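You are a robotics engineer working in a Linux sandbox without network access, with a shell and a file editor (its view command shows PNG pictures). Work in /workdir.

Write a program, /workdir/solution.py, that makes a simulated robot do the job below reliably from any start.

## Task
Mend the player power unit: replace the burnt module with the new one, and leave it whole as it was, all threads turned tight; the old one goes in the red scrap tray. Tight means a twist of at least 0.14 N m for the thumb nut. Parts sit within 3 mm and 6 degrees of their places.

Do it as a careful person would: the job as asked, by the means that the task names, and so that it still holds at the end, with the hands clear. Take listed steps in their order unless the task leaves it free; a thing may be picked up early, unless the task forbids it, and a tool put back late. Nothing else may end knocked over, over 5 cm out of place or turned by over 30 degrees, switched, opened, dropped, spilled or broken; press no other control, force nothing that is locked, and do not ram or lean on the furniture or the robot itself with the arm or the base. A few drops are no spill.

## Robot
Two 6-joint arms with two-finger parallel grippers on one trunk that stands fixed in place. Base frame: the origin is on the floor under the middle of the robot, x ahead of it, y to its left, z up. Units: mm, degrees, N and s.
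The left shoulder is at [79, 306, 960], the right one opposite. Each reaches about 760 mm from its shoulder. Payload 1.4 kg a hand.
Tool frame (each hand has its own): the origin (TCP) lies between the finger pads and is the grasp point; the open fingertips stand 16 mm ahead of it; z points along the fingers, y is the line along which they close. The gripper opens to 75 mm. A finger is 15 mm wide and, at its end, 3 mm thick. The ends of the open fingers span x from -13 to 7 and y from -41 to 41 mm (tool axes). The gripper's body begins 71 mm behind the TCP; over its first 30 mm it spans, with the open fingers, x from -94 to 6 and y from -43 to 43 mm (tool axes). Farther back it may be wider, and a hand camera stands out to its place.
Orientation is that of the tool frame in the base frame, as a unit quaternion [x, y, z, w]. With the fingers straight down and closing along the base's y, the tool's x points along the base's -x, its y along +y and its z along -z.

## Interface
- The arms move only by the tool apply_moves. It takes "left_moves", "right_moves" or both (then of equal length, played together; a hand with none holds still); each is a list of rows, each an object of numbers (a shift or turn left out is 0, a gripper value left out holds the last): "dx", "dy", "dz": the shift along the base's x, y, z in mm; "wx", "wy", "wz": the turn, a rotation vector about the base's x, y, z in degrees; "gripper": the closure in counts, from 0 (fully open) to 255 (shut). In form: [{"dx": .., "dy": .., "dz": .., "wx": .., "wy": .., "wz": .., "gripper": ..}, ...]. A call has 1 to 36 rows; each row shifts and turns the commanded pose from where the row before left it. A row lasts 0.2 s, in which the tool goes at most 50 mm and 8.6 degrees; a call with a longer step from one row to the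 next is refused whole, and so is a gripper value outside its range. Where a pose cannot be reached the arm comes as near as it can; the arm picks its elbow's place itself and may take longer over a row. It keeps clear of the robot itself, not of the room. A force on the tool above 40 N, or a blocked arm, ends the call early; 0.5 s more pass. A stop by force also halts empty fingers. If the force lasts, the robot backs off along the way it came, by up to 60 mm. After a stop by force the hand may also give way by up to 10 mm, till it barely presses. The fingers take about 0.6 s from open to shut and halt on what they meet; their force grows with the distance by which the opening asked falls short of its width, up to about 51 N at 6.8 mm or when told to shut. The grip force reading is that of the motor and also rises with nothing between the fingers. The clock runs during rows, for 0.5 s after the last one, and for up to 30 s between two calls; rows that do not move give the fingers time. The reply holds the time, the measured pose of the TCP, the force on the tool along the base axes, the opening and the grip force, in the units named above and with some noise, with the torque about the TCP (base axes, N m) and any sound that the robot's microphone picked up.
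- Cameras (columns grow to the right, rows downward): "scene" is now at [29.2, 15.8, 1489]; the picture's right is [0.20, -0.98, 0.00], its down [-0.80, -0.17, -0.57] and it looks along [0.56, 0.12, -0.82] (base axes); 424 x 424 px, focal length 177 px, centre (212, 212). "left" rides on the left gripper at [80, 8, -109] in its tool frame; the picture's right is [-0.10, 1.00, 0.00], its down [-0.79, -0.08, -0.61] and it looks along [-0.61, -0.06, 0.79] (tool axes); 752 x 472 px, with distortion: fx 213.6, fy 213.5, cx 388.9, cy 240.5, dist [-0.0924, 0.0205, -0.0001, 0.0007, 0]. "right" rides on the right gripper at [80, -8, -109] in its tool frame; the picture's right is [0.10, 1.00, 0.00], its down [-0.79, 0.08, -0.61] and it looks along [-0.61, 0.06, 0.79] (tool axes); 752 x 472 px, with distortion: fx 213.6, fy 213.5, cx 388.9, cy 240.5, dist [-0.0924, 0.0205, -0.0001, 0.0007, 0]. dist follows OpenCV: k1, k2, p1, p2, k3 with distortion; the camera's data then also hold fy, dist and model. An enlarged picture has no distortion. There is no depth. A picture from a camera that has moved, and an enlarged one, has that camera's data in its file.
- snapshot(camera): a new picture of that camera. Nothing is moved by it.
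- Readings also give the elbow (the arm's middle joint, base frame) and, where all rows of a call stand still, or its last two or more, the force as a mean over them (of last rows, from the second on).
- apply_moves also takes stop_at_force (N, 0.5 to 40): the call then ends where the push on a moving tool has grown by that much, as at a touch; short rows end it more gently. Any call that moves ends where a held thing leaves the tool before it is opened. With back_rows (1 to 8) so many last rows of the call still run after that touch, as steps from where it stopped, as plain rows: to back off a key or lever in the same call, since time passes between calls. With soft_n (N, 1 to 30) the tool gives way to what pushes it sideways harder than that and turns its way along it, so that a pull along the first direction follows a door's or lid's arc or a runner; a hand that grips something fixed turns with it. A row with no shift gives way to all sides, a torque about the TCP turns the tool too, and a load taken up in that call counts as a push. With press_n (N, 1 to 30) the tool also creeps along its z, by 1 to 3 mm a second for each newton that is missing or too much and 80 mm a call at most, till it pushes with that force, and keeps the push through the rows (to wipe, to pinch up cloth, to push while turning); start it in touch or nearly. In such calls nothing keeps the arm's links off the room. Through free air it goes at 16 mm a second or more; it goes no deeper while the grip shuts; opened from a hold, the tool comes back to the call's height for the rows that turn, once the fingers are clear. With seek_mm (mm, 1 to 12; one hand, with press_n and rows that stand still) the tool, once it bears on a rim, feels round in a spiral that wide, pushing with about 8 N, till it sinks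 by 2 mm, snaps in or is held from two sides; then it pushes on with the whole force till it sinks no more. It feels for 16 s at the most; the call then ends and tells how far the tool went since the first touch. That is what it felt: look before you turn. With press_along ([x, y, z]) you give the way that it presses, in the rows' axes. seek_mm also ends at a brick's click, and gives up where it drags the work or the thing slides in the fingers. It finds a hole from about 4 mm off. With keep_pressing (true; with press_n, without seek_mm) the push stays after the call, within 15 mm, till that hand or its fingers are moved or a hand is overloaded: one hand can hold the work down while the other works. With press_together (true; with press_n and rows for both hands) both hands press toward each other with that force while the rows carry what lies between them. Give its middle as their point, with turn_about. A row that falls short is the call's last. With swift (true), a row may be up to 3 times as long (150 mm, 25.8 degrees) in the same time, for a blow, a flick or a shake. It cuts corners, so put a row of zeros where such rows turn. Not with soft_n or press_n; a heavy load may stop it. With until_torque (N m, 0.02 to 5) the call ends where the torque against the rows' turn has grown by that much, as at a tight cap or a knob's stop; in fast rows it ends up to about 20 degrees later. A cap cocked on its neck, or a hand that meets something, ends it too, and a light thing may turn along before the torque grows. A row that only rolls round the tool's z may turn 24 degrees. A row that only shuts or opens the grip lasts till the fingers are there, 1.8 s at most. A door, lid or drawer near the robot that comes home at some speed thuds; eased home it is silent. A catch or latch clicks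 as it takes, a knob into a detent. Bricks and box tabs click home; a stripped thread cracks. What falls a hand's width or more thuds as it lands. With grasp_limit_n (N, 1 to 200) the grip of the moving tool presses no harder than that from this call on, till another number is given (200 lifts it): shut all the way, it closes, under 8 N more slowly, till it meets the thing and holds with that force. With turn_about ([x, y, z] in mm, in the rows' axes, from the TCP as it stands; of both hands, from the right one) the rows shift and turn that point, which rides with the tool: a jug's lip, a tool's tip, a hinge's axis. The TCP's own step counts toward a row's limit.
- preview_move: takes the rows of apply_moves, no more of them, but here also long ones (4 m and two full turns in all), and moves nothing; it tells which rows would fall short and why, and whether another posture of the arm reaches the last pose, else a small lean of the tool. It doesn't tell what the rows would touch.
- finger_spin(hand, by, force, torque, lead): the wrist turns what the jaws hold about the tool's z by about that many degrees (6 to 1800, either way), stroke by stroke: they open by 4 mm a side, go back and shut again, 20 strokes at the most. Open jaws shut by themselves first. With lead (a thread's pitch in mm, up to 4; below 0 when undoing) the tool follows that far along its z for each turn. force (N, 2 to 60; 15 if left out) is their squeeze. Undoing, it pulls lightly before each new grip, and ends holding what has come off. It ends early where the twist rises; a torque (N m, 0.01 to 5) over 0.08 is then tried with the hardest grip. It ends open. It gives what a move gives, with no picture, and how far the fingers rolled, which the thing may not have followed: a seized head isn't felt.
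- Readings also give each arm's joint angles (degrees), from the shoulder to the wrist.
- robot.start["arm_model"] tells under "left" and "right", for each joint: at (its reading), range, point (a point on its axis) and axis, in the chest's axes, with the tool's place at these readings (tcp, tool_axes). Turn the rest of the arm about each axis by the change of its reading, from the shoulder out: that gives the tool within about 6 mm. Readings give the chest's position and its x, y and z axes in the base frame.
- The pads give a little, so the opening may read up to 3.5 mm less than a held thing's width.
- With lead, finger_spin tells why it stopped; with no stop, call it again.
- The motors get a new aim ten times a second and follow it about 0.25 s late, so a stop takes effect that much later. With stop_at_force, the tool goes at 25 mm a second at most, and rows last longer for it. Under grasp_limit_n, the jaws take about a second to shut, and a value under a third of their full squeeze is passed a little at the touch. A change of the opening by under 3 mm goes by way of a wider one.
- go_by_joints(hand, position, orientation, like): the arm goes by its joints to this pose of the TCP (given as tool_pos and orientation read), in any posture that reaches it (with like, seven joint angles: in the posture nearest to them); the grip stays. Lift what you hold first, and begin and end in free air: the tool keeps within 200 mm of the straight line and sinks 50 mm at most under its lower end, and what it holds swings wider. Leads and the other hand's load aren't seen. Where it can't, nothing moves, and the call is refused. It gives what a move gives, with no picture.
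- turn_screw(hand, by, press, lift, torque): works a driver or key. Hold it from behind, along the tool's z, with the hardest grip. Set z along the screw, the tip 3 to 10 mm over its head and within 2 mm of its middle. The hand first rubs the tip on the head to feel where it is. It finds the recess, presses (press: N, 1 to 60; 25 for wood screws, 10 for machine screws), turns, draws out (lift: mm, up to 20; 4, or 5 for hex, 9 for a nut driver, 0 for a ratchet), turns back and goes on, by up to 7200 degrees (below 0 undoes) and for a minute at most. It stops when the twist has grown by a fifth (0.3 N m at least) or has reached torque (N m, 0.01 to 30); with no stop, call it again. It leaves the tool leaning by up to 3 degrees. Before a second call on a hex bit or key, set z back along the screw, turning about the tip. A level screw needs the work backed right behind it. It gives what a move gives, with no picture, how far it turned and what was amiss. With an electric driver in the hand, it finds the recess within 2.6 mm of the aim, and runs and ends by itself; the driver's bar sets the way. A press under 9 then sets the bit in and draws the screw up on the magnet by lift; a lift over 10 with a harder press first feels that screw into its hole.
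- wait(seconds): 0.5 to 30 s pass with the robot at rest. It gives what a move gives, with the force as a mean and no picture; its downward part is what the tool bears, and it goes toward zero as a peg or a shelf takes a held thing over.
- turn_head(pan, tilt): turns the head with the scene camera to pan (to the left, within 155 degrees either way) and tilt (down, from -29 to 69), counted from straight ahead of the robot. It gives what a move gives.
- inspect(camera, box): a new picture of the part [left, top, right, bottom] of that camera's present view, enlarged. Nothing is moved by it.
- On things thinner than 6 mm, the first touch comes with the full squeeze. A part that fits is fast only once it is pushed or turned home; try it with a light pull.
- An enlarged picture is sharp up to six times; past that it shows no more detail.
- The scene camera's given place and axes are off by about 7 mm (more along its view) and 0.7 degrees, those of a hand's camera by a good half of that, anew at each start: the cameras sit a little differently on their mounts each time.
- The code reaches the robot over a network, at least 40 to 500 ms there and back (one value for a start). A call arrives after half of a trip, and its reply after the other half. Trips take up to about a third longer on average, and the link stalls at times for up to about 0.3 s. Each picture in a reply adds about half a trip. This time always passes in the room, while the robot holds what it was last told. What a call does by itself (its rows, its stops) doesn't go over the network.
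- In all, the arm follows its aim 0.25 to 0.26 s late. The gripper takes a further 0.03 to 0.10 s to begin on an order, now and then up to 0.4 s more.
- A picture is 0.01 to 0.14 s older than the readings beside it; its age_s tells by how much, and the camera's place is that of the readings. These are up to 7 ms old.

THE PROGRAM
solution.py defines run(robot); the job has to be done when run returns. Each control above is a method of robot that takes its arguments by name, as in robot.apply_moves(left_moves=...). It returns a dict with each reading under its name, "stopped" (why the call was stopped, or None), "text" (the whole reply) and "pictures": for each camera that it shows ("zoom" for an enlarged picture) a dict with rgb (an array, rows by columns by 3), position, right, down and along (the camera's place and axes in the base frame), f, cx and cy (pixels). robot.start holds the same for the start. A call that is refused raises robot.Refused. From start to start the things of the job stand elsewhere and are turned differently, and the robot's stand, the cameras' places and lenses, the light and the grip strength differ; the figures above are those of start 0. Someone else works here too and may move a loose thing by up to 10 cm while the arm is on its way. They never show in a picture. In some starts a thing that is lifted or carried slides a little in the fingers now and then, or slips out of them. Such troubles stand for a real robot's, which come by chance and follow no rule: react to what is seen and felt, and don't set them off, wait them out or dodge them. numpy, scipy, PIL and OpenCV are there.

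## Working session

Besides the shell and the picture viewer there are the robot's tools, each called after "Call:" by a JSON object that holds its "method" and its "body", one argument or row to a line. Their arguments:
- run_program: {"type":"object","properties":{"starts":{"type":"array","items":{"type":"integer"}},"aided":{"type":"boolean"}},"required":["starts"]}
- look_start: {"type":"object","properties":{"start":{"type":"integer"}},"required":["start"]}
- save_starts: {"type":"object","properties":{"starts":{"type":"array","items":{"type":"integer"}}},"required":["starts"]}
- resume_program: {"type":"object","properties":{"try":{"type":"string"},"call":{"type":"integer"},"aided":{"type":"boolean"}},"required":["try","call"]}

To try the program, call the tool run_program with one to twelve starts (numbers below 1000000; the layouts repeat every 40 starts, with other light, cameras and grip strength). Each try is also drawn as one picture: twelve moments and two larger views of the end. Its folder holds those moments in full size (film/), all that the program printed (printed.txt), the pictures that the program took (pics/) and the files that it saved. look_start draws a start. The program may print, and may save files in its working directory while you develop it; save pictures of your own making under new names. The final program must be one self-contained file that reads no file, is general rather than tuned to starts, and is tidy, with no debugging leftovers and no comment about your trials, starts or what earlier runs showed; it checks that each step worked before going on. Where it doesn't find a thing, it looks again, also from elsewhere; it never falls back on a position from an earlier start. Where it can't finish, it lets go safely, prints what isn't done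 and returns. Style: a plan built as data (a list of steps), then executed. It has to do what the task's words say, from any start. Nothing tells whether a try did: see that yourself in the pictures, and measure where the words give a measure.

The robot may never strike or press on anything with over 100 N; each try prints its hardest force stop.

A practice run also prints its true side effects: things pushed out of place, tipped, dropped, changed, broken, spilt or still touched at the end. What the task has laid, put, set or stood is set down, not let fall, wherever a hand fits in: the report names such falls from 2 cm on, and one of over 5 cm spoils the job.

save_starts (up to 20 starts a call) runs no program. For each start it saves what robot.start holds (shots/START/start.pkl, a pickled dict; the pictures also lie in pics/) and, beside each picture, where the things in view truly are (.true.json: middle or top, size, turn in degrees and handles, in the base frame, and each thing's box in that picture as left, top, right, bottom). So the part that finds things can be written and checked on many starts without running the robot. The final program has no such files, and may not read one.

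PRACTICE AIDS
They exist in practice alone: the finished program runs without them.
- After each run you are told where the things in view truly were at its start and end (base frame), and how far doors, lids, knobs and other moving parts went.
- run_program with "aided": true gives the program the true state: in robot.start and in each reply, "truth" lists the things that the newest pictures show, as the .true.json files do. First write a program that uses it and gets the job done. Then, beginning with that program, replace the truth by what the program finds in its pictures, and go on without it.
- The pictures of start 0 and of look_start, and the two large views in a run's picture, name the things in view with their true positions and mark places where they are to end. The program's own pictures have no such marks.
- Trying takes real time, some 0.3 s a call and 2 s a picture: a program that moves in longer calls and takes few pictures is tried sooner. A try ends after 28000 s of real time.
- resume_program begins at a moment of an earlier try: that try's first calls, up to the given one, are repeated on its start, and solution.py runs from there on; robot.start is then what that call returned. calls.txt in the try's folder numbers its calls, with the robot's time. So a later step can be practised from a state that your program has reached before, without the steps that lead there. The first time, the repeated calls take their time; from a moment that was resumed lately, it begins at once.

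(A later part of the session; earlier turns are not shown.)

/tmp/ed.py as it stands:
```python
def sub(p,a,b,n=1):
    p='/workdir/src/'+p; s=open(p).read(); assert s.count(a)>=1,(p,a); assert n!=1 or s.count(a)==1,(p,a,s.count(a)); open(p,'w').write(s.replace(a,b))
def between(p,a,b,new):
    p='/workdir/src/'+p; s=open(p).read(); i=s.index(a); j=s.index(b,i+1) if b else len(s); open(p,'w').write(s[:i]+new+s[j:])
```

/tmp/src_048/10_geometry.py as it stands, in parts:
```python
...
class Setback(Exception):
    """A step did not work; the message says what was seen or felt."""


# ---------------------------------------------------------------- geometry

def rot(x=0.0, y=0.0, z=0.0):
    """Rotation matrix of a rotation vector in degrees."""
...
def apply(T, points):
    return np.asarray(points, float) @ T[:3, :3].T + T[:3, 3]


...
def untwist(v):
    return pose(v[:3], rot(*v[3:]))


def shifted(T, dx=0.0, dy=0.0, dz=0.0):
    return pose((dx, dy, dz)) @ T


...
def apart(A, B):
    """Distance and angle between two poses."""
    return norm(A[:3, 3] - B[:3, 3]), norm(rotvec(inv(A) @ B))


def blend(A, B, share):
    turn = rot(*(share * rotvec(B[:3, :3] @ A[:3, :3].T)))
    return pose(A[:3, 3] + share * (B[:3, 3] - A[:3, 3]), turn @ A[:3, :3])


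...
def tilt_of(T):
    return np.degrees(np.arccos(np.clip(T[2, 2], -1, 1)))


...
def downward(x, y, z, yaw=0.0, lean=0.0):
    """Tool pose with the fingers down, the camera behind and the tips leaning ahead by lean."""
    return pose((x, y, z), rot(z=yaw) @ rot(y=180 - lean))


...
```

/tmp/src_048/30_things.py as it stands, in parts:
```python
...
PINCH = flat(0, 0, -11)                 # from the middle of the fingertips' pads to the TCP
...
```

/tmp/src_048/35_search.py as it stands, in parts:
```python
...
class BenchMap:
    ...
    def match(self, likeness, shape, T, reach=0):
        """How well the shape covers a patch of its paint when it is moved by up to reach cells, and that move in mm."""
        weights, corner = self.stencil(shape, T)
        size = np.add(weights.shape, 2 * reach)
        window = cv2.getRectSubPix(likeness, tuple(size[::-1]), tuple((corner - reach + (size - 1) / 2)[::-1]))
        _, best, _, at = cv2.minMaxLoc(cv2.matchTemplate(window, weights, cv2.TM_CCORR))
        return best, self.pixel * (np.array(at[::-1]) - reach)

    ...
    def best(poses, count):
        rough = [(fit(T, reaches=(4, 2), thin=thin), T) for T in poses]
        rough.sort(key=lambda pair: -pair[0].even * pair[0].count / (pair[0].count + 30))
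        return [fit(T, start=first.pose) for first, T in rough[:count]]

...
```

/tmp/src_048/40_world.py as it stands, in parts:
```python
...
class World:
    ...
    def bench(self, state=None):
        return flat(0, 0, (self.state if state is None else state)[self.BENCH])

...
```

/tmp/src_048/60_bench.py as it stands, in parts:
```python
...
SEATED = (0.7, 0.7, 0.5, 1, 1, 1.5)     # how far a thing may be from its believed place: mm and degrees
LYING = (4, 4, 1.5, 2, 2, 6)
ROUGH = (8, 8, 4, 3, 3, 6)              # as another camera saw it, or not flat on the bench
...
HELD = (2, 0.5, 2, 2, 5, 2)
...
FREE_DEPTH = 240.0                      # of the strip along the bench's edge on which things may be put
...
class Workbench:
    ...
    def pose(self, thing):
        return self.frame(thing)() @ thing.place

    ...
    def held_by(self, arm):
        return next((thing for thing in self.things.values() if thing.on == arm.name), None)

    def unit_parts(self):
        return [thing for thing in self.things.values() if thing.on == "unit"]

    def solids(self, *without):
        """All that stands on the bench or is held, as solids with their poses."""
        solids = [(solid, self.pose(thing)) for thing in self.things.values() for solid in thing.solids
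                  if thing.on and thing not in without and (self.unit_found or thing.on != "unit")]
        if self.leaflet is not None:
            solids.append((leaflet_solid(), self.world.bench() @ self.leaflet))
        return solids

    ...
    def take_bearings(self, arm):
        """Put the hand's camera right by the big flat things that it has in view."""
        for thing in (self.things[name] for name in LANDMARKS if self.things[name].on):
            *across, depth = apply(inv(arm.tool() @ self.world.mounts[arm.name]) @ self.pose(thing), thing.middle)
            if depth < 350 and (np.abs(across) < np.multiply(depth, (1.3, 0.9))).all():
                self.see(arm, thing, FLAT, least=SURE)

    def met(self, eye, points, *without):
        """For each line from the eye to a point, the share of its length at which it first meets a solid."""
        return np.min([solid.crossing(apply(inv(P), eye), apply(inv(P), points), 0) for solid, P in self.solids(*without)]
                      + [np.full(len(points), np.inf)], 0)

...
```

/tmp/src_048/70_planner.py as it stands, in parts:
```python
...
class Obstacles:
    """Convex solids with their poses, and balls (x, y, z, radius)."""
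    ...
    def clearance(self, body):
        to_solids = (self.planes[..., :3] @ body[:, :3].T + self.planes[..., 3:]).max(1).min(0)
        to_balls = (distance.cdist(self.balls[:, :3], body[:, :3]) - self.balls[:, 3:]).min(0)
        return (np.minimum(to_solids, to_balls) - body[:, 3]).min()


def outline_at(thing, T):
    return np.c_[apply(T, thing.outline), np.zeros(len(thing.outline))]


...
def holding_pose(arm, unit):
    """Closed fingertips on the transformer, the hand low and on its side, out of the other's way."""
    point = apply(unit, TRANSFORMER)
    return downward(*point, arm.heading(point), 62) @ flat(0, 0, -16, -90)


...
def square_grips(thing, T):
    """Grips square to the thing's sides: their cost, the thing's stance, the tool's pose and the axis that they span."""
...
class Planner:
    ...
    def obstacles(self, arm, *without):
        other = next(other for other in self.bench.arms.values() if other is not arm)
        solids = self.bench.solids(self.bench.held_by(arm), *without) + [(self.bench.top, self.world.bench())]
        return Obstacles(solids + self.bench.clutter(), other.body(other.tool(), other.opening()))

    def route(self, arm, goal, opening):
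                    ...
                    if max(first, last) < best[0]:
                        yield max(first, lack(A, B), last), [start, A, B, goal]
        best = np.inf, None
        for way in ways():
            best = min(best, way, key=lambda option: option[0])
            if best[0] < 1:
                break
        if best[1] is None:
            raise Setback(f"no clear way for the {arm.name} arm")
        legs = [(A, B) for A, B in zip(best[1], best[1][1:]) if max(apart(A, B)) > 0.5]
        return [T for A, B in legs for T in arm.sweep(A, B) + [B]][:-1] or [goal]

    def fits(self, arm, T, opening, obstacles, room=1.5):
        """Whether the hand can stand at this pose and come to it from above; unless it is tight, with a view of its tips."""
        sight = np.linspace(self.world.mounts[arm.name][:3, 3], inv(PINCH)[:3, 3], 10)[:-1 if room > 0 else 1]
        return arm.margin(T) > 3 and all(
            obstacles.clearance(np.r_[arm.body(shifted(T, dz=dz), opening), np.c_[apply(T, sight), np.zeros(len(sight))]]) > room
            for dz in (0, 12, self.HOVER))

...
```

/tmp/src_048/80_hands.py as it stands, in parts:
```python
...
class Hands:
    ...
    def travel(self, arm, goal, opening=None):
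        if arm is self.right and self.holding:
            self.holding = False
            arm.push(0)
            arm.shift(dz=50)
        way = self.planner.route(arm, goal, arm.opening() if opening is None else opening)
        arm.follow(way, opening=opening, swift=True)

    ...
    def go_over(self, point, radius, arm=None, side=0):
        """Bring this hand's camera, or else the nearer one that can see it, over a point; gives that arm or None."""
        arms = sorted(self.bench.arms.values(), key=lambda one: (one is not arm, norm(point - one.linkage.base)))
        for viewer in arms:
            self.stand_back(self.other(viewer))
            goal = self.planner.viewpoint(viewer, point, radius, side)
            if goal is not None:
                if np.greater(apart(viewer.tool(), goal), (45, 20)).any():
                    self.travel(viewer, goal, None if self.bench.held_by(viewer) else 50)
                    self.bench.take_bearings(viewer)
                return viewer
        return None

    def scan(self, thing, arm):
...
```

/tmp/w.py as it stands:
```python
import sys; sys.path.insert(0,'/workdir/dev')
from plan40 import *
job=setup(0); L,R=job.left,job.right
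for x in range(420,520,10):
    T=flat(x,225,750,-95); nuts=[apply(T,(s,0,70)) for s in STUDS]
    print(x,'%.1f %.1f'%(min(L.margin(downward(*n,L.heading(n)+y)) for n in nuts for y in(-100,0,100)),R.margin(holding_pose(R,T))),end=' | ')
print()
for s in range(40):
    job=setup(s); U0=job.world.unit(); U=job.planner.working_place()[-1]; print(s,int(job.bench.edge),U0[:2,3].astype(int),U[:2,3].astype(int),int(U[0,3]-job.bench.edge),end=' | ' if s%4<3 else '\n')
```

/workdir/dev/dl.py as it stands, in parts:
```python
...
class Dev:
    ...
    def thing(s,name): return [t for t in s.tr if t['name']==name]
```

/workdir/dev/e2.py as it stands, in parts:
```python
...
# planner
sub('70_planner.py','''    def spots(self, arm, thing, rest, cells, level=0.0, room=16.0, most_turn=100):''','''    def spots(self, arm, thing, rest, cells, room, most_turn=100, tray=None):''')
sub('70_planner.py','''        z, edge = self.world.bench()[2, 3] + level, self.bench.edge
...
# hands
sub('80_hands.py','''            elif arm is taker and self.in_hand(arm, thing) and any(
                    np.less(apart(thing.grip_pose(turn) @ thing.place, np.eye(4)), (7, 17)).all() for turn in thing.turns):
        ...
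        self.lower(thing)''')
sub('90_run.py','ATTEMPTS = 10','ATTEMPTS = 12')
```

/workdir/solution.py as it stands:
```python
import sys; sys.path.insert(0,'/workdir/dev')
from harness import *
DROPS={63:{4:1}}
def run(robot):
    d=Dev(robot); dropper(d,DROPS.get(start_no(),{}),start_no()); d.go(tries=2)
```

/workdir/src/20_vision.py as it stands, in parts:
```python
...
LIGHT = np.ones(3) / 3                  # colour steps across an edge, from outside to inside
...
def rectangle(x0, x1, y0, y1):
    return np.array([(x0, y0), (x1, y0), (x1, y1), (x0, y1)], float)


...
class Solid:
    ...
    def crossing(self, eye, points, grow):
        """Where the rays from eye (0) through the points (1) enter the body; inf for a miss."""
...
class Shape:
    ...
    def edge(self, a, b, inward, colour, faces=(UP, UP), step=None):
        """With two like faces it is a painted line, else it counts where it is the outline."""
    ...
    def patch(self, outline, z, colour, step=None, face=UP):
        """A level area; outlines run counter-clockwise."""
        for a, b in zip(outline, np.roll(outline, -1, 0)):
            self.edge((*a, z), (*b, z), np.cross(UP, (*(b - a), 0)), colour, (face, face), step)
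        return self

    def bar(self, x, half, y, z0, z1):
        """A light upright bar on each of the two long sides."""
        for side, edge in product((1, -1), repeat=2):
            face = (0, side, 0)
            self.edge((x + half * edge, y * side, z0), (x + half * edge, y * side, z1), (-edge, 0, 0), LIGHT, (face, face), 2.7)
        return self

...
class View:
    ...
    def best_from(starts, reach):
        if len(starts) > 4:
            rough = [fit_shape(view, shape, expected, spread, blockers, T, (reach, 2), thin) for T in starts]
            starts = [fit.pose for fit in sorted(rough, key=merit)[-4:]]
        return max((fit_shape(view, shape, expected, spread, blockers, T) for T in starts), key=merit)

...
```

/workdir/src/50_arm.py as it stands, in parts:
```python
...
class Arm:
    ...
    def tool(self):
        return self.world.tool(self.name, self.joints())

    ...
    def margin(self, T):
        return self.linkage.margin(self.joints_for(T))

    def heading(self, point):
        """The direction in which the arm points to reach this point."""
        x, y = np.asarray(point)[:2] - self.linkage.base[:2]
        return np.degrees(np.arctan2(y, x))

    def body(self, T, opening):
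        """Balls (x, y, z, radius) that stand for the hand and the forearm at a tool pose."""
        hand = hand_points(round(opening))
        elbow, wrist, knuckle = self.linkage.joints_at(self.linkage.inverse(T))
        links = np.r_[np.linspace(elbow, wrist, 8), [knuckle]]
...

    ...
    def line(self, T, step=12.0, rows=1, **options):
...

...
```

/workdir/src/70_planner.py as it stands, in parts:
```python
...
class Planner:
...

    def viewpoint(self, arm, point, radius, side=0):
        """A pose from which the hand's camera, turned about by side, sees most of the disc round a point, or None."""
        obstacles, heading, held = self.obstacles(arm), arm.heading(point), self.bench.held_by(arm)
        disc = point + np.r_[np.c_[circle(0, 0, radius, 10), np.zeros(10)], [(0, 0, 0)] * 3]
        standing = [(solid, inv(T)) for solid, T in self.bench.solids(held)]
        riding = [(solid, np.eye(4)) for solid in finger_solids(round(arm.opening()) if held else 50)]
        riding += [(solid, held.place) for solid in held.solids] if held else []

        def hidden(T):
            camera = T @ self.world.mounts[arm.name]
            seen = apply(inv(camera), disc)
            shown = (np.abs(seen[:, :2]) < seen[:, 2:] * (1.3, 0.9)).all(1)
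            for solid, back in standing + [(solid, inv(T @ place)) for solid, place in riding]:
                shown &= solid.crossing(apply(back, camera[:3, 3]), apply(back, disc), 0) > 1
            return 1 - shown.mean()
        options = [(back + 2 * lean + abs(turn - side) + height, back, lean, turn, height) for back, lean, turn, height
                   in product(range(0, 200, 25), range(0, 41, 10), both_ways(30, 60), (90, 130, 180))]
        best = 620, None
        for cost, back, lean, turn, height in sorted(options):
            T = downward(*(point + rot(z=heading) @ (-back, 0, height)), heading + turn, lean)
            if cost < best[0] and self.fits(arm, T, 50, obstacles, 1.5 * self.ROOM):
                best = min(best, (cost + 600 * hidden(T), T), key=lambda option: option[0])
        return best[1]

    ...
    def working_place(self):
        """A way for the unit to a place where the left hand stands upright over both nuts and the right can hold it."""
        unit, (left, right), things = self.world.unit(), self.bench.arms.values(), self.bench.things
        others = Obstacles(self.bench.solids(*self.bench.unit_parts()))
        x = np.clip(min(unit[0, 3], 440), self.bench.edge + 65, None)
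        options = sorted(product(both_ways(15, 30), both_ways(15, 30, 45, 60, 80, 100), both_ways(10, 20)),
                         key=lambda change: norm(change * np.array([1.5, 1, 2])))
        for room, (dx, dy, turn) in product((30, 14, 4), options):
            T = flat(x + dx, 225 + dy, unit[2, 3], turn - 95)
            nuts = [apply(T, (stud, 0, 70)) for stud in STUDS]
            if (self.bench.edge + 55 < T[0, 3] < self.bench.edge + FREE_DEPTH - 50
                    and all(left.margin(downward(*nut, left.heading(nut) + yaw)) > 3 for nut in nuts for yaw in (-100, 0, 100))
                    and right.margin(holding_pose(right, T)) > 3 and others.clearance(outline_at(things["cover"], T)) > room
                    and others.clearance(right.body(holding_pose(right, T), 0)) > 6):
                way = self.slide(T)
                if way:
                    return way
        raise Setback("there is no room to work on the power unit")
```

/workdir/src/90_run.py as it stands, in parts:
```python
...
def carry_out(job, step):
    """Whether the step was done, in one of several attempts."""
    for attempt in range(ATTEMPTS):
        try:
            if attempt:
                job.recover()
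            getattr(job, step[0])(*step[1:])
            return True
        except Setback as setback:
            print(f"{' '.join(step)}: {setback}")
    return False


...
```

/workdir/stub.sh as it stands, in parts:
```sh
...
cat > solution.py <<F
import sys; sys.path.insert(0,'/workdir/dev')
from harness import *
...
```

```bash
cd /workdir; cat > /tmp/e.py <<'E'
import sys; sys.path.insert(0,'/workdir/dev')
from ed import *
sub('10_geometry.py','''the message says what was seen or felt."""
''','''the message says what was seen or felt."""


class NoWay(Setback):
    """An arm has not moved, for want of a clear way."""
''')
sub('70_planner.py','raise Setback(f"no clear way for the {arm.name} arm")','raise NoWay(f"there is no clear way for the {arm.name} arm")')
sub('80_hands.py','''            if goal is not None:
                if np.greater(apart(viewer.tool(), goal), (45, 20)).any():
                    self.travel(viewer, goal, None if self.bench.held_by(viewer) else 50)
                    self.bench.take_bearings(viewer)
                return viewer
        return None
''','''            if goal is None:
                continue
            if np.greater(apart(viewer.tool(), goal), (45, 20)).any():
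                try:
                    self.travel(viewer, goal, None if self.bench.held_by(viewer) else 50)
                except NoWay:
                    continue
                self.bench.take_bearings(viewer)
            return viewer
        return None
''')
E
python3 /tmp/e.py; cat src/10_geometry.py; cat build.sh stub.sh; ./build.sh; python3 -m pyflakes solution.py 2>&1 | head; awk 'length>125{n++} length>130{m++} END{print n,m}' solution.py; awk '{print length}' solution.py | sort -n | tail -1; awk 'length>120' solution.py | wc -l
```

```text
from collections import deque, namedtuple
from functools import lru_cache
from itertools import chain, cycle, islice, product

import cv2
import numpy as np
from scipy import ndimage
from scipy.spatial import ConvexHull, distance
from scipy.spatial.transform import Rotation


class Setback(Exception):
    """A step did not work; the message says what was seen or felt."""


class NoWay(Setback):
    """An arm has not moved, for want of a clear way."""


# ---------------------------------------------------------------- geometry

def rot(x=0.0, y=0.0, z=0.0):
    """Rotation matrix of a rotation vector in degrees."""
    return cv2.Rodrigues(np.radians([x, y, z]))[0]


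def rotvec(R):
    return np.degrees(Rotation.from_matrix(R[:3, :3]).as_rotvec())


def pose(p=(0, 0, 0), R=None):
    T = np.eye(4)
    T[:3, 3] = p
    if R is not None:
        T[:3, :3] = R
    return T


def flat(x, y, z, yaw=0.0):
    return pose((x, y, z), rot(z=yaw))


def inv(T):
    return pose(-T[:3, :3].T @ T[:3, 3], T[:3, :3].T)


def apply(T, points):
    return np.asarray(points, float) @ T[:3, :3].T + T[:3, 3]


def twist(T):
    """Shift and rotation vector of a small motion."""
    return np.r_[T[:3, 3], rotvec(T)]


def untwist(v):
    return pose(v[:3], rot(*v[3:]))


def shifted(T, dx=0.0, dy=0.0, dz=0.0):
    return pose((dx, dy, dz)) @ T


def turned(T, R, pivot):
    return pose(pivot, R) @ pose(-np.asarray(pivot)) @ T


def apart(A, B):
    """Distance and angle between two poses."""
    return norm(A[:3, 3] - B[:3, 3]), norm(rotvec(inv(A) @ B))


def blend(A, B, share):
    turn = rot(*(share * rotvec(B[:3, :3] @ A[:3, :3].T)))
    return pose(A[:3, 3] + share * (B[:3, 3] - A[:3, 3]), turn @ A[:3, :3])


def yaw_of(T):
    return np.degrees(np.arctan2(T[1, 0], T[0, 0]))


def tilt_of(T):
    return np.degrees(np.arccos(np.clip(T[2, 2], -1, 1)))


def wrap(angle):
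    return (angle + 180) % 360 - 180


def norm(v):
    return float(np.linalg.norm(v))


def downward(x, y, z, yaw=0.0, lean=0.0):
    """Tool pose with the fingers down, the camera behind and the tips leaning ahead by lean."""
    return pose((x, y, z), rot(z=yaw) @ rot(y=180 - lean))


JOINT_STIFFNESS = np.array([80.0, 80.0, 80.0, 10.0, 10.0, 10.0])       # N m per radian


class Linkage:
    """Closed-form kinematics of one arm.

    Joints: heading, shoulder, elbow, wrist pitch, wrist yaw, roll.
    """

    def __init__(self, model, chest):
        points = np.array(model["point"]) + chest
        at, limits = np.array(model["at"]), np.array(model["range"])
        used = [0, 1, 3, 4, 5, 6]
        side = np.sign(model["axis"][0][2])
        sign, zero = np.array([side, 1, 1, 1, side, side]), np.array([0, 0, 0, 0, 90, 0])
        self.low, self.high = np.sort((limits[used].T - zero) * sign, axis=0)
        q = (at[used] - zero) * sign
        self.base = np.r_[points[0, :2], points[1, 2]]
        shoulder, elbow, wrist, knuckle = (points[[1, 3, 4, 5]] - self.base) @ rot(z=q[0])
        self.offset = shoulder[0]
        self.upper, self.fore = norm(elbow - shoulder), norm(wrist - elbow)
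        self.bend = np.degrees(np.arctan2(*(wrist - elbow)[::2])) - q[1] - q[2]
        self.wrist = (knuckle - wrist) @ rot(y=q[1:4].sum())[:, 2]
        self.hand = np.zeros(3)
        self.hand = apply(inv(self.forward(q)), np.array(model["tcp"]) + chest)

    def joints_at(self, q):
        """Places of the elbow, the wrist and the knuckle (the wrist's yaw joint)."""
        a = np.radians([q[1], q[1] + q[2] + self.bend, q[1] + q[2] + q[3]])
        lengths = np.array([self.upper, self.fore, self.wrist])
        r, z = self.offset + np.cumsum(lengths * np.sin(a)), np.cumsum(lengths * np.cos(a))
        heading = np.radians(q[0])
        return self.base + np.c_[r * np.cos(heading), r * np.sin(heading), z]

    def forward(self, q):
        R = rot(z=q[0]) @ rot(y=q[1] + q[2] + q[3]) @ rot(x=q[4]) @ rot(z=q[5])
        return pose(self.joints_at(q)[2] + R @ self.hand, R)

    def inverse(self, T):
        """Joints for a tool pose; beyond reach the elbow comes out below its limit."""
        knuckle = T[:3, 3] - T[:3, :3] @ self.hand - self.base
        heading = np.degrees(np.arctan2(knuckle[1], knuckle[0]))
        M = rot(z=-heading) @ T[:3, :3]
        pitch = np.arctan2(M[0, 2], M[2, 2]) % (2 * np.pi)
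        yaw, roll = np.degrees([-np.arcsin(np.clip(M[1, 2], -1, 1)), np.arctan2(M[1, 0], M[1, 1])])
        r = np.hypot(*knuckle[:2]) - self.offset - self.wrist * np.sin(pitch)
        z = knuckle[2] - self.wrist * np.cos(pitch)
        cosine = (r * r + z * z - self.upper ** 2 - self.fore ** 2) / (2 * self.upper * self.fore)
        fold = np.arccos(np.clip(cosine, -1, 1)) - max(cosine - 1, 0) * 3
        shoulder = np.degrees(np.arctan2(r, z) - np.arctan2(self.fore * np.sin(fold),
                                                             self.upper + self.fore * np.cos(fold)))
        elbow = np.degrees(fold) - self.bend
        return np.array([heading, shoulder, elbow, np.degrees(pitch) - shoulder - elbow, yaw, roll])

    def give(self, q, force):
        """Degrees by which the soft joints must be aimed ahead for the tool to push with this force."""
        place = self.forward(q)[:3, 3]
        levers = np.array([self.forward(q + 0.01 * e)[:3, 3] - place for e in np.eye(6)]) / np.radians(10)
        return np.degrees(levers @ force / JOINT_STIFFNESS)

    def margin(self, q):
        """Degrees that are left to the nearest joint limit or to the stretched elbow."""
        return min((q - self.low).min(), (self.high - q).min(), (q[2] + self.bend - 22) / 2)
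#!/bin/sh
# final program from the sources
cd /workdir; cat src/[0-9]*.py > solution.py; python3 -c "import ast;ast.parse(open('solution.py').read())" && wc solution.py
#!/bin/sh
# dev stub; $1 = state pkl to resume from
cd /workdir; R=None; [ -n "$1" ] && R="'/workdir/$1'"
cat > solution.py <<F
import sys; sys.path.insert(0,'/workdir/dev')
from harness import *
def run(robot): Dev(robot,$R).go(upto=${2:-99},tries=2)
F
  2362  14221 118146 solution.py
python3.13: No module named pyflakes
9 1
135
31
```

```bash
cd /workdir; cat > dev/lint.py <<'E'
import ast,re,collections
src=open('/workdir/solution.py').read(); t=ast.parse(src)
words=collections.Counter(re.findall(r'[A-Za-z_]\w*',src))
for n in ast.walk(t):
    if isinstance(n,(ast.FunctionDef,ast.ClassDef)) and words[n.name]<2 and not n.name.startswith('__'): print('unused def',n.name)
    if isinstance(n,ast.alias) and words[n.name.split('.')[-1] if not n.asname else n.asname]<2: print('unused import',n.name)
    if isinstance(n,ast.FunctionDef):
        st={x.id for x in ast.walk(n) if isinstance(x,ast.Name) and isinstance(x.ctx,ast.Store)}|{a.arg for a in n.args.args}
        ld={x.id for x in ast.walk(n) if isinstance(x,ast.Name) and isinstance(x.ctx,ast.Load)}
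        u=st-ld-{'_','self','cls'}
        if u: print('unused in',n.name,u)
ld={x.id for x in ast.walk(t) if isinstance(x,ast.Name) and isinstance(x.ctx,ast.Load)}|{x.attr for x in ast.walk(t) if isinstance(x,ast.Attribute) and isinstance(x.ctx,ast.Load)}
for x in ast.walk(t):
    if isinstance(x,ast.Name) and isinstance(x.ctx,ast.Store) and x.id not in ld and x.id!='_': print('never read',x.id)
    if isinstance(x,ast.Attribute) and isinstance(x.ctx,ast.Store) and x.attr not in ld: print('attr never read',x.attr)
import builtins
defd={x.id for x in ast.walk(t) if isinstance(x,ast.Name) and isinstance(x.ctx,ast.Store)}|{x.name for x in ast.walk(t) if isinstance(x,(ast.FunctionDef,ast.ClassDef,ast.ExceptHandler))}|{x.arg for x in ast.walk(t) if isinstance(x,ast.arg)}|{(x.asname or x.name) for x in ast.walk(t) if isinstance(x,ast.alias)}|set(dir(builtins))
print('undefined',{x.id for x in ast.walk(t) if isinstance(x,ast.Name)}-defd)
E
python3 dev/lint.py; grep -n '.\{121,\}' src/*.py
```

```text
undefined set()
src/20_vision.py:86:            self.edge((x + half * edge, y * side, z0), (x + half * edge, y * side, z1), (-edge, 0, 0), LIGHT, (face, face), 2.7)
src/20_vision.py:245:        hopped = best_from([best.pose @ untwist(np.multiply(hop, side)) for hop in hops for side in (1, -1)], shape.grain)
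src/20_vision.py:267:        starts = [best.pose @ pose(depth * sight + (ribs * shape.period, 0, 0)) for ribs, depth in product((-1, 0, 1), (-7, -3, 3, 7))]
src/30_things.py:22:    outline = np.array([(-24.1, 0, -8), (-4.9, 0, 15.4), (6.3, 0, 16), (7, 2.5, 16), (6.6, 7.8, -10.8), (7.3, 11.8, -22)])
src/30_things.py:83:    shape = Shape(1.5).prism(octagon(16, 10, 0.8), 4, 14, colour, 0.6).patch(rectangle(-14.7, -9.7, -9.5, 9.5), 14, LIGHT)
src/30_things.py:111:    for *sides, top in ((19.4, 43.5, -8.2, 24.4, 28.35), (44.3, 63.2, -33.3, -28.3, 16.7), (-66.3, -55.4, -33.2, -21.2, 20)):
src/30_things.py:116:    for outline, top in ((rectangle(-66, -59, 3, 18), 21.6), (circle(-63, -8, 4.5, 8), 17.6), (rectangle(-58, 2, 23, 35), 21.6)):
src/30_things.py:136:    def __init__(self, name, shape, size, paint, turns, grip=None, seat=None, weight=0.0, flip=None, sketch=None, spans=None):
src/35_search.py:110:    """Poses at which the thing would cover a patch of its paint, the best first; the map is gone through tile by tile."""
src/35_search.py:118:            found.append(max(((*bench_map.match(likeness, thing.shape, T, reach), T) for T in poses), key=lambda m: m[0]))
src/35_search.py:130:        fits.append(fit_shape(view, thing.sketch, inv(camera) @ T, LOOSE, blockers, reaches=(24, 16, 12, 8, 6, 4, 2), thin=2))
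src/35_search.py:135:    """Fits of the thing at the most promising of these poses, on whichever face and at whatever slant, the best first."""
src/50_arm.py:22:        self.gains = {camera: white_balance(robot.start["pictures"][camera]["rgb"], white) for camera, white in WHITES.items()}
src/60_bench.py:78:        corners = [apply(self.pose(thing), thing.corners) for thing in self.things.values() if thing.on in ("bench", "unit")]
src/60_bench.py:122:            slack = {"unit": SEATED, "bench": LYING if plain and thing.seen_by == arm.name else ROUGH}.get(thing.on, HELD)
src/60_bench.py:144:        return np.min([solid.crossing(apply(inv(P), eye), apply(inv(P), points), 0) for solid, P in self.solids(*without)]
src/60_bench.py:150:        rises = np.maximum((self.met(eye, apply(T, thing.shape.edges[::7, 0]), thing) - 1) * ray[2], on_bench) - on_bench
src/60_bench.py:197:        """A sighting's worth, less what its place speaks against it: in the clutter at the back, or far from the last."""
src/70_planner.py:71:    """Grips square to the thing's sides: their cost, the thing's stance, the tool's pose and the axis that they span."""
src/70_planner.py:145:        """Whether the hand can stand at this pose and come to it from above; unless it is tight, with a view of its tips."""
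src/70_planner.py:148:            obstacles.clearance(np.r_[arm.body(shifted(T, dz=dz), opening), np.c_[apply(T, sight), np.zeros(len(sight))]]) > room
src/70_planner.py:247:            grips = [(tool, thing.spans[axis]) for cost, _, tool, axis in square_grips(thing, T) if cost < 1.45 * tilt_of(T)]
src/70_planner.py:248:            return any(one.margin(tool) > 8 and self.fits(one, shifted(tool, dz=2), min(width + self.SPARE, 75), obstacles)
src/70_planner.py:250:        for choosy, rest, (room, turn) in product((True, False), thing.faces, ((55, 0), (55, 100), (35, 100), (16, 100))):
src/70_planner.py:291:        return next((grip for grip in grips if all(arm.margin(T @ cover.seat.place @ grip) > 6 for T in units)), grips[-1])
src/70_planner.py:304:                    and all(left.margin(downward(*nut, left.heading(nut) + yaw)) > 3 for nut in nuts for yaw in (-100, 0, 100))
src/70_planner.py:305:                    and right.margin(holding_pose(right, T)) > 3 and others.clearance(outline_at(things["cover"], T)) > room
src/80_hands.py:143:            raise Setback(f"the fingers closed to {arm.opening():.1f} mm on the {thing.name}, which is {width:.0f} wide")
src/80_hands.py:205:        """Take a thing from the bench: by the taker's usual grip if it can, else by any that brings it nearer to that."""
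src/85_job.py:76:            arm.line(blend(pose(np.r_[arm.tool()[:2, 3], goal[2, 3]], arm.tool()[:3, :3]), goal, 1.9), step=6, down=-2.5)
src/85_job.py:168:                unit = Obstacles([(solid, self.bench.pose(part)) for part in self.bench.unit_parts() for solid in part.solids])
```

```bash
cd /workdir; cat > /tmp/e.py <<'E'
import sys; sys.path.insert(0,'/workdir/dev')
from ed import *
V,T,S,A,B,P,H,J,R='20_vision.py','30_things.py','35_search.py','50_arm.py','60_bench.py','70_planner.py','80_hands.py','85_job.py','90_run.py'
sub(V,'''            face = (0, side, 0)
            self.edge((x + half * edge, y * side, z0), (x + half * edge, y * side, z1), (-edge, 0, 0), LIGHT, (face, face), 2.7)''',
'''            face, foot = (0, side, 0), (x + half * edge, y * side)
            self.edge((*foot, z0), (*foot, z1), (-edge, 0, 0), LIGHT, (face, face), 2.7)''')
sub(V,'''        hopped = best_from([best.pose @ untwist(np.multiply(hop, side)) for hop in hops for side in (1, -1)], shape.grain)''',
'''        starts = [best.pose @ untwist(np.multiply(hop, side)) for hop in hops for side in (1, -1)]
        hopped = best_from(starts, shape.grain)''')
sub(V,'''(ribs * shape.period, 0, 0)) for ribs''','''(ribs * shape.period, 0, 0))
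                  for ribs''')
sub(T,'''(6.3, 0, 16), (7, 2.5, 16), (6.6''','''(6.3, 0, 16),
                        (7, 2.5, 16), (6.6''')
sub(T,'''4, 14, colour, 0.6).patch(rectangle(-14.7''','''4, 14, colour, 0.6)
    shape.patch(rectangle(-14.7''')
sub(T,'''(44.3, 63.2, -33.3, -28.3, 16.7), (-66.3''','''(44.3, 63.2, -33.3, -28.3, 16.7),
                        (-66.3''')
sub(T,'''17.6), (rectangle(-58''','''17.6),
                         (rectangle(-58''')
sub(T,'''seat=None, weight=0.0, flip''','''seat=None,
                 weight=0.0, flip''')
sub(S,'''"""Poses at which the thing would cover a patch of its paint, the best first; the map is gone through tile by tile."""''','''"""Poses at which the thing would cover a patch of its paint, one for each tile of the map, the best first."""''')
sub(S,'''            found.append(max(((*bench_map.match(likeness, thing.shape, T, reach), T) for T in poses), key=lambda m: m[0]))''',
'''            matches = [(*bench_map.match(likeness, thing.shape, T, reach), T) for T in poses]
            found.append(max(matches, key=lambda entry: entry[0]))''')
sub(S,'''LOOSE, blockers, reaches=(24''','''LOOSE, blockers,
                              reaches=(24''')
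sub(S,'''"""Fits of the thing at the most promising of these poses, on whichever face and at whatever slant, the best first."""''','''"""Fits of the thing at the most promising of these poses, on any face and at any slant, the best first."""''')
sub(A,'''["rgb"], white) for camera''','''["rgb"], white)
                      for camera''')
sub(B,'''        corners = [apply(self.pose(thing), thing.corners) for thing in self.things.values() if thing.on in ("bench", "unit")]
        corners = np.concatenate(corners)''','''        corners = np.concatenate([apply(self.pose(thing), thing.corners) for thing in self.things.values()
                                  if thing.on in ("bench", "unit")])''')
sub(B,'''            slack = {"unit": SEATED, "bench": LYING if plain and thing.seen_by == arm.name else ROUGH}.get(thing.on, HELD)''',
'''            on_bench = LYING if plain and thing.seen_by == arm.name else ROUGH
            slack = {"unit": SEATED, "bench": on_bench}.get(thing.on, HELD)''')
sub(B,'''        return np.min([solid.crossing(apply(inv(P), eye), apply(inv(P), points), 0) for solid, P in self.solids(*without)]
                      + [np.full(len(points), np.inf)], 0)''','''        shares = [solid.crossing(apply(inv(P), eye), apply(inv(P), points), 0) for solid, P in self.solids(*without)]
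        return np.min(shares + [np.full(len(points), np.inf)], 0)''')
sub(B,'''        rises = np.maximum((self.met(eye, apply(T, thing.shape.edges[::7, 0]), thing) - 1) * ray[2], on_bench) - on_bench''',
'''        shares = self.met(eye, apply(T, thing.shape.edges[::7, 0]), thing)
        rises = np.maximum((shares - 1) * ray[2], on_bench) - on_bench''')
sub(B,'''"""A sighting's worth, less what its place speaks against it: in the clutter at the back, or far from the last."""''','''"""A sighting's worth, less what speaks against its place: in the clutter at the back, or far from the last."""''')
sub(P,'''"""Grips square to the thing's sides: their cost, the thing's stance, the tool's pose and the axis that they span."""''','''"""Grips square to the thing's sides: their cost, its stance, the tool's pose and the axis that they span."""''')
between(P,'''        """Whether the hand can stand at this pose and come''','''    def viewpoint''','''        """Whether the hand can stand at this pose and come to it from above; with room to spare, it sees its tips."""
        sight = np.linspace(self.world.mounts[arm.name][:3, 3], inv(PINCH)[:3, 3], 10)[:-1 if room > 0 else 1]
        sight = np.c_[apply(T, sight), np.zeros(len(sight))]
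        return arm.margin(T) > 3 and all(obstacles.clearance(np.r_[arm.body(shifted(T, dz=dz), opening), sight]) > room
                                         for dz in (0, 12, self.HOVER))

''')
sub(P,'''            grips = [(tool, thing.spans[axis]) for cost, _, tool, axis in square_grips(thing, T) if cost < 1.45 * tilt_of(T)]
            return any(one.margin(tool) > 8 and self.fits(one, shifted(tool, dz=2), min(width + self.SPARE, 75), obstacles)
                       for tool, width in grips for one in self.bench.arms.values())
        for choosy, rest, (room, turn) in product((True, False), thing.faces, ((55, 0), (55, 100), (35, 100), (16, 100))):''',
'''            grips = [(tool, min(thing.spans[axis] + self.SPARE, 75)) for cost, _, tool, axis in square_grips(thing, T)
                     if cost < 1.45 * tilt_of(T)]
            return any(one.margin(tool) > 8 and self.fits(one, shifted(tool, dz=2), opening, obstacles)
                       for tool, opening in grips for one in self.bench.arms.values())
        demands = (55, 0), (55, 100), (35, 100), (16, 100)
        for choosy, rest, (room, turn) in product((True, False), thing.faces, demands):''')
sub(P,'''        return next((grip for grip in grips if all(arm.margin(T @ cover.seat.place @ grip) > 6 for T in units)), grips[-1])''',
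'''        reaching = (grip for grip in grips if all(arm.margin(T @ cover.seat.place @ grip) > 6 for T in units))
        return next(reaching, grips[-1])''')
sub(P,'''            if (self.bench.edge + 55 < T[0, 3] < self.bench.edge + FREE_DEPTH - 50
                    and all(left.margin(downward(*nut, left.heading(nut) + yaw)) > 3 for nut in nuts for yaw in (-100, 0, 100))
                    and right.margin(holding_pose(right, T)) > 3 and others.clearance(outline_at(things["cover"], T)) > room
''','''            upright = (downward(*nut, left.heading(nut) + yaw) for nut in nuts for yaw in (-100, 0, 100))
            if (self.bench.edge + 55 < T[0, 3] < self.bench.edge + FREE_DEPTH - 50
                    and min(map(left.margin, upright)) > 3 and right.margin(holding_pose(right, T)) > 3
                    and others.clearance(outline_at(things["cover"], T)) > room
''')
sub(H,'''raise Setback(f"the fingers closed to {arm.opening():.1f} mm on the {thing.name}, which is {width:.0f} wide")''','''raise Setback(f"the fingers closed to {arm.opening():.1f} mm on the {thing.name}, not to {width:.0f}")''')
sub(H,'''"""Take a thing from the bench: by the taker's usual grip if it can, else by any that brings it nearer to that."""''','''"""Take a thing from the bench: by the taker's usual grip, or else by any that brings it nearer to that."""''')
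sub(J,'''            arm.line(blend(pose(np.r_[arm.tool()[:2, 3], goal[2, 3]], arm.tool()[:3, :3]), goal, 1.9), step=6, down=-2.5)''',
'''            trailing = pose(np.r_[arm.tool()[:2, 3], goal[2, 3]], arm.tool()[:3, :3])
            arm.line(blend(trailing, goal, 1.9), step=6, down=-2.5)''')
sub(J,'''                unit = Obstacles([(solid, self.bench.pose(part)) for part in self.bench.unit_parts() for solid in part.solids])''',
'''                unit = Obstacles([(solid, self.bench.pose(part)) for part in self.bench.unit_parts()
                                  for solid in part.solids])''')
sub(R,'''        except Setback as setback:''','''        except (Setback, ValueError, cv2.error) as setback:     # the last two: a picture gave nothing to fit''')
E
python3 /tmp/e.py; ./build.sh; python3 dev/lint.py; grep -n '.\{121,\}' src/*.py; python3 /tmp/w.py | tail -3; python3 dev/findset.py '048_start57/v00[1-6]_find*.pkl'; head -12 solution.py | head -3; cat src/00* 2>/dev/null | head
```

```text
  2380  14248 118681 solution.py
undefined set()
28 290 [429 250] [429 225] 139 | 29 290 [436 122] [436 225] 146 | 30 340 [495  26] [440 225] 100 | 31 240 [372  48] [372 225] 132
32 290 [416 130] [416 225] 126 | 33 390 [530  52] [455 225] 65 | 34 440 [521  98] [505 225] 65 | 35 290 [427 232] [427 240] 137
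36 440 [521 217] [505 225] 65 | 37 390 [485 203] [455 225] 65 | 38 290 [436 130] [436 225] 146 | 39 290 [405 164] [405 225] 115
048_start57/v001     cover       s ok    7.1s worth 0.93 [430.  77. 777.] tilt 0 next [(0.45, 453, 128)]
048_start57/v006     pad         s ok    1.2s worth 0.93 [ 555. -158.  758.] tilt 0 next []
Counter({'ok': 3})
from collections import deque, namedtuple
from functools import lru_cache
from itertools import chain, cycle, islice, product
```

```bash
cd /workdir; cat > /tmp/e.py <<'E'
import sys; sys.path.insert(0,'/workdir/dev')
from ed import *
sub('10_geometry.py','''from collections import deque''','''"""Mend the player power unit: the burnt module goes into the scrap tray and the new one into its socket.

The left hand does the work, and the right one holds the open unit down or passes things that lie beyond the left's
reach. Things are found by laying edge models on the pictures; the same fits teach a Kalman filter how far the arms
and cameras are from their readings. PLAN, at the end, lists the steps. Units are mm, degrees and N.
"""
from collections import deque''')
E
python3 /tmp/e.py; ./build.sh; cp -r src /tmp/src_049; ./stub.sh; cat solution.py
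```

```text
  2386  14333 119125 solution.py
import sys; sys.path.insert(0,'/workdir/dev')
from harness import *
def run(robot): Dev(robot,None).go(upto=99,tries=2)
```

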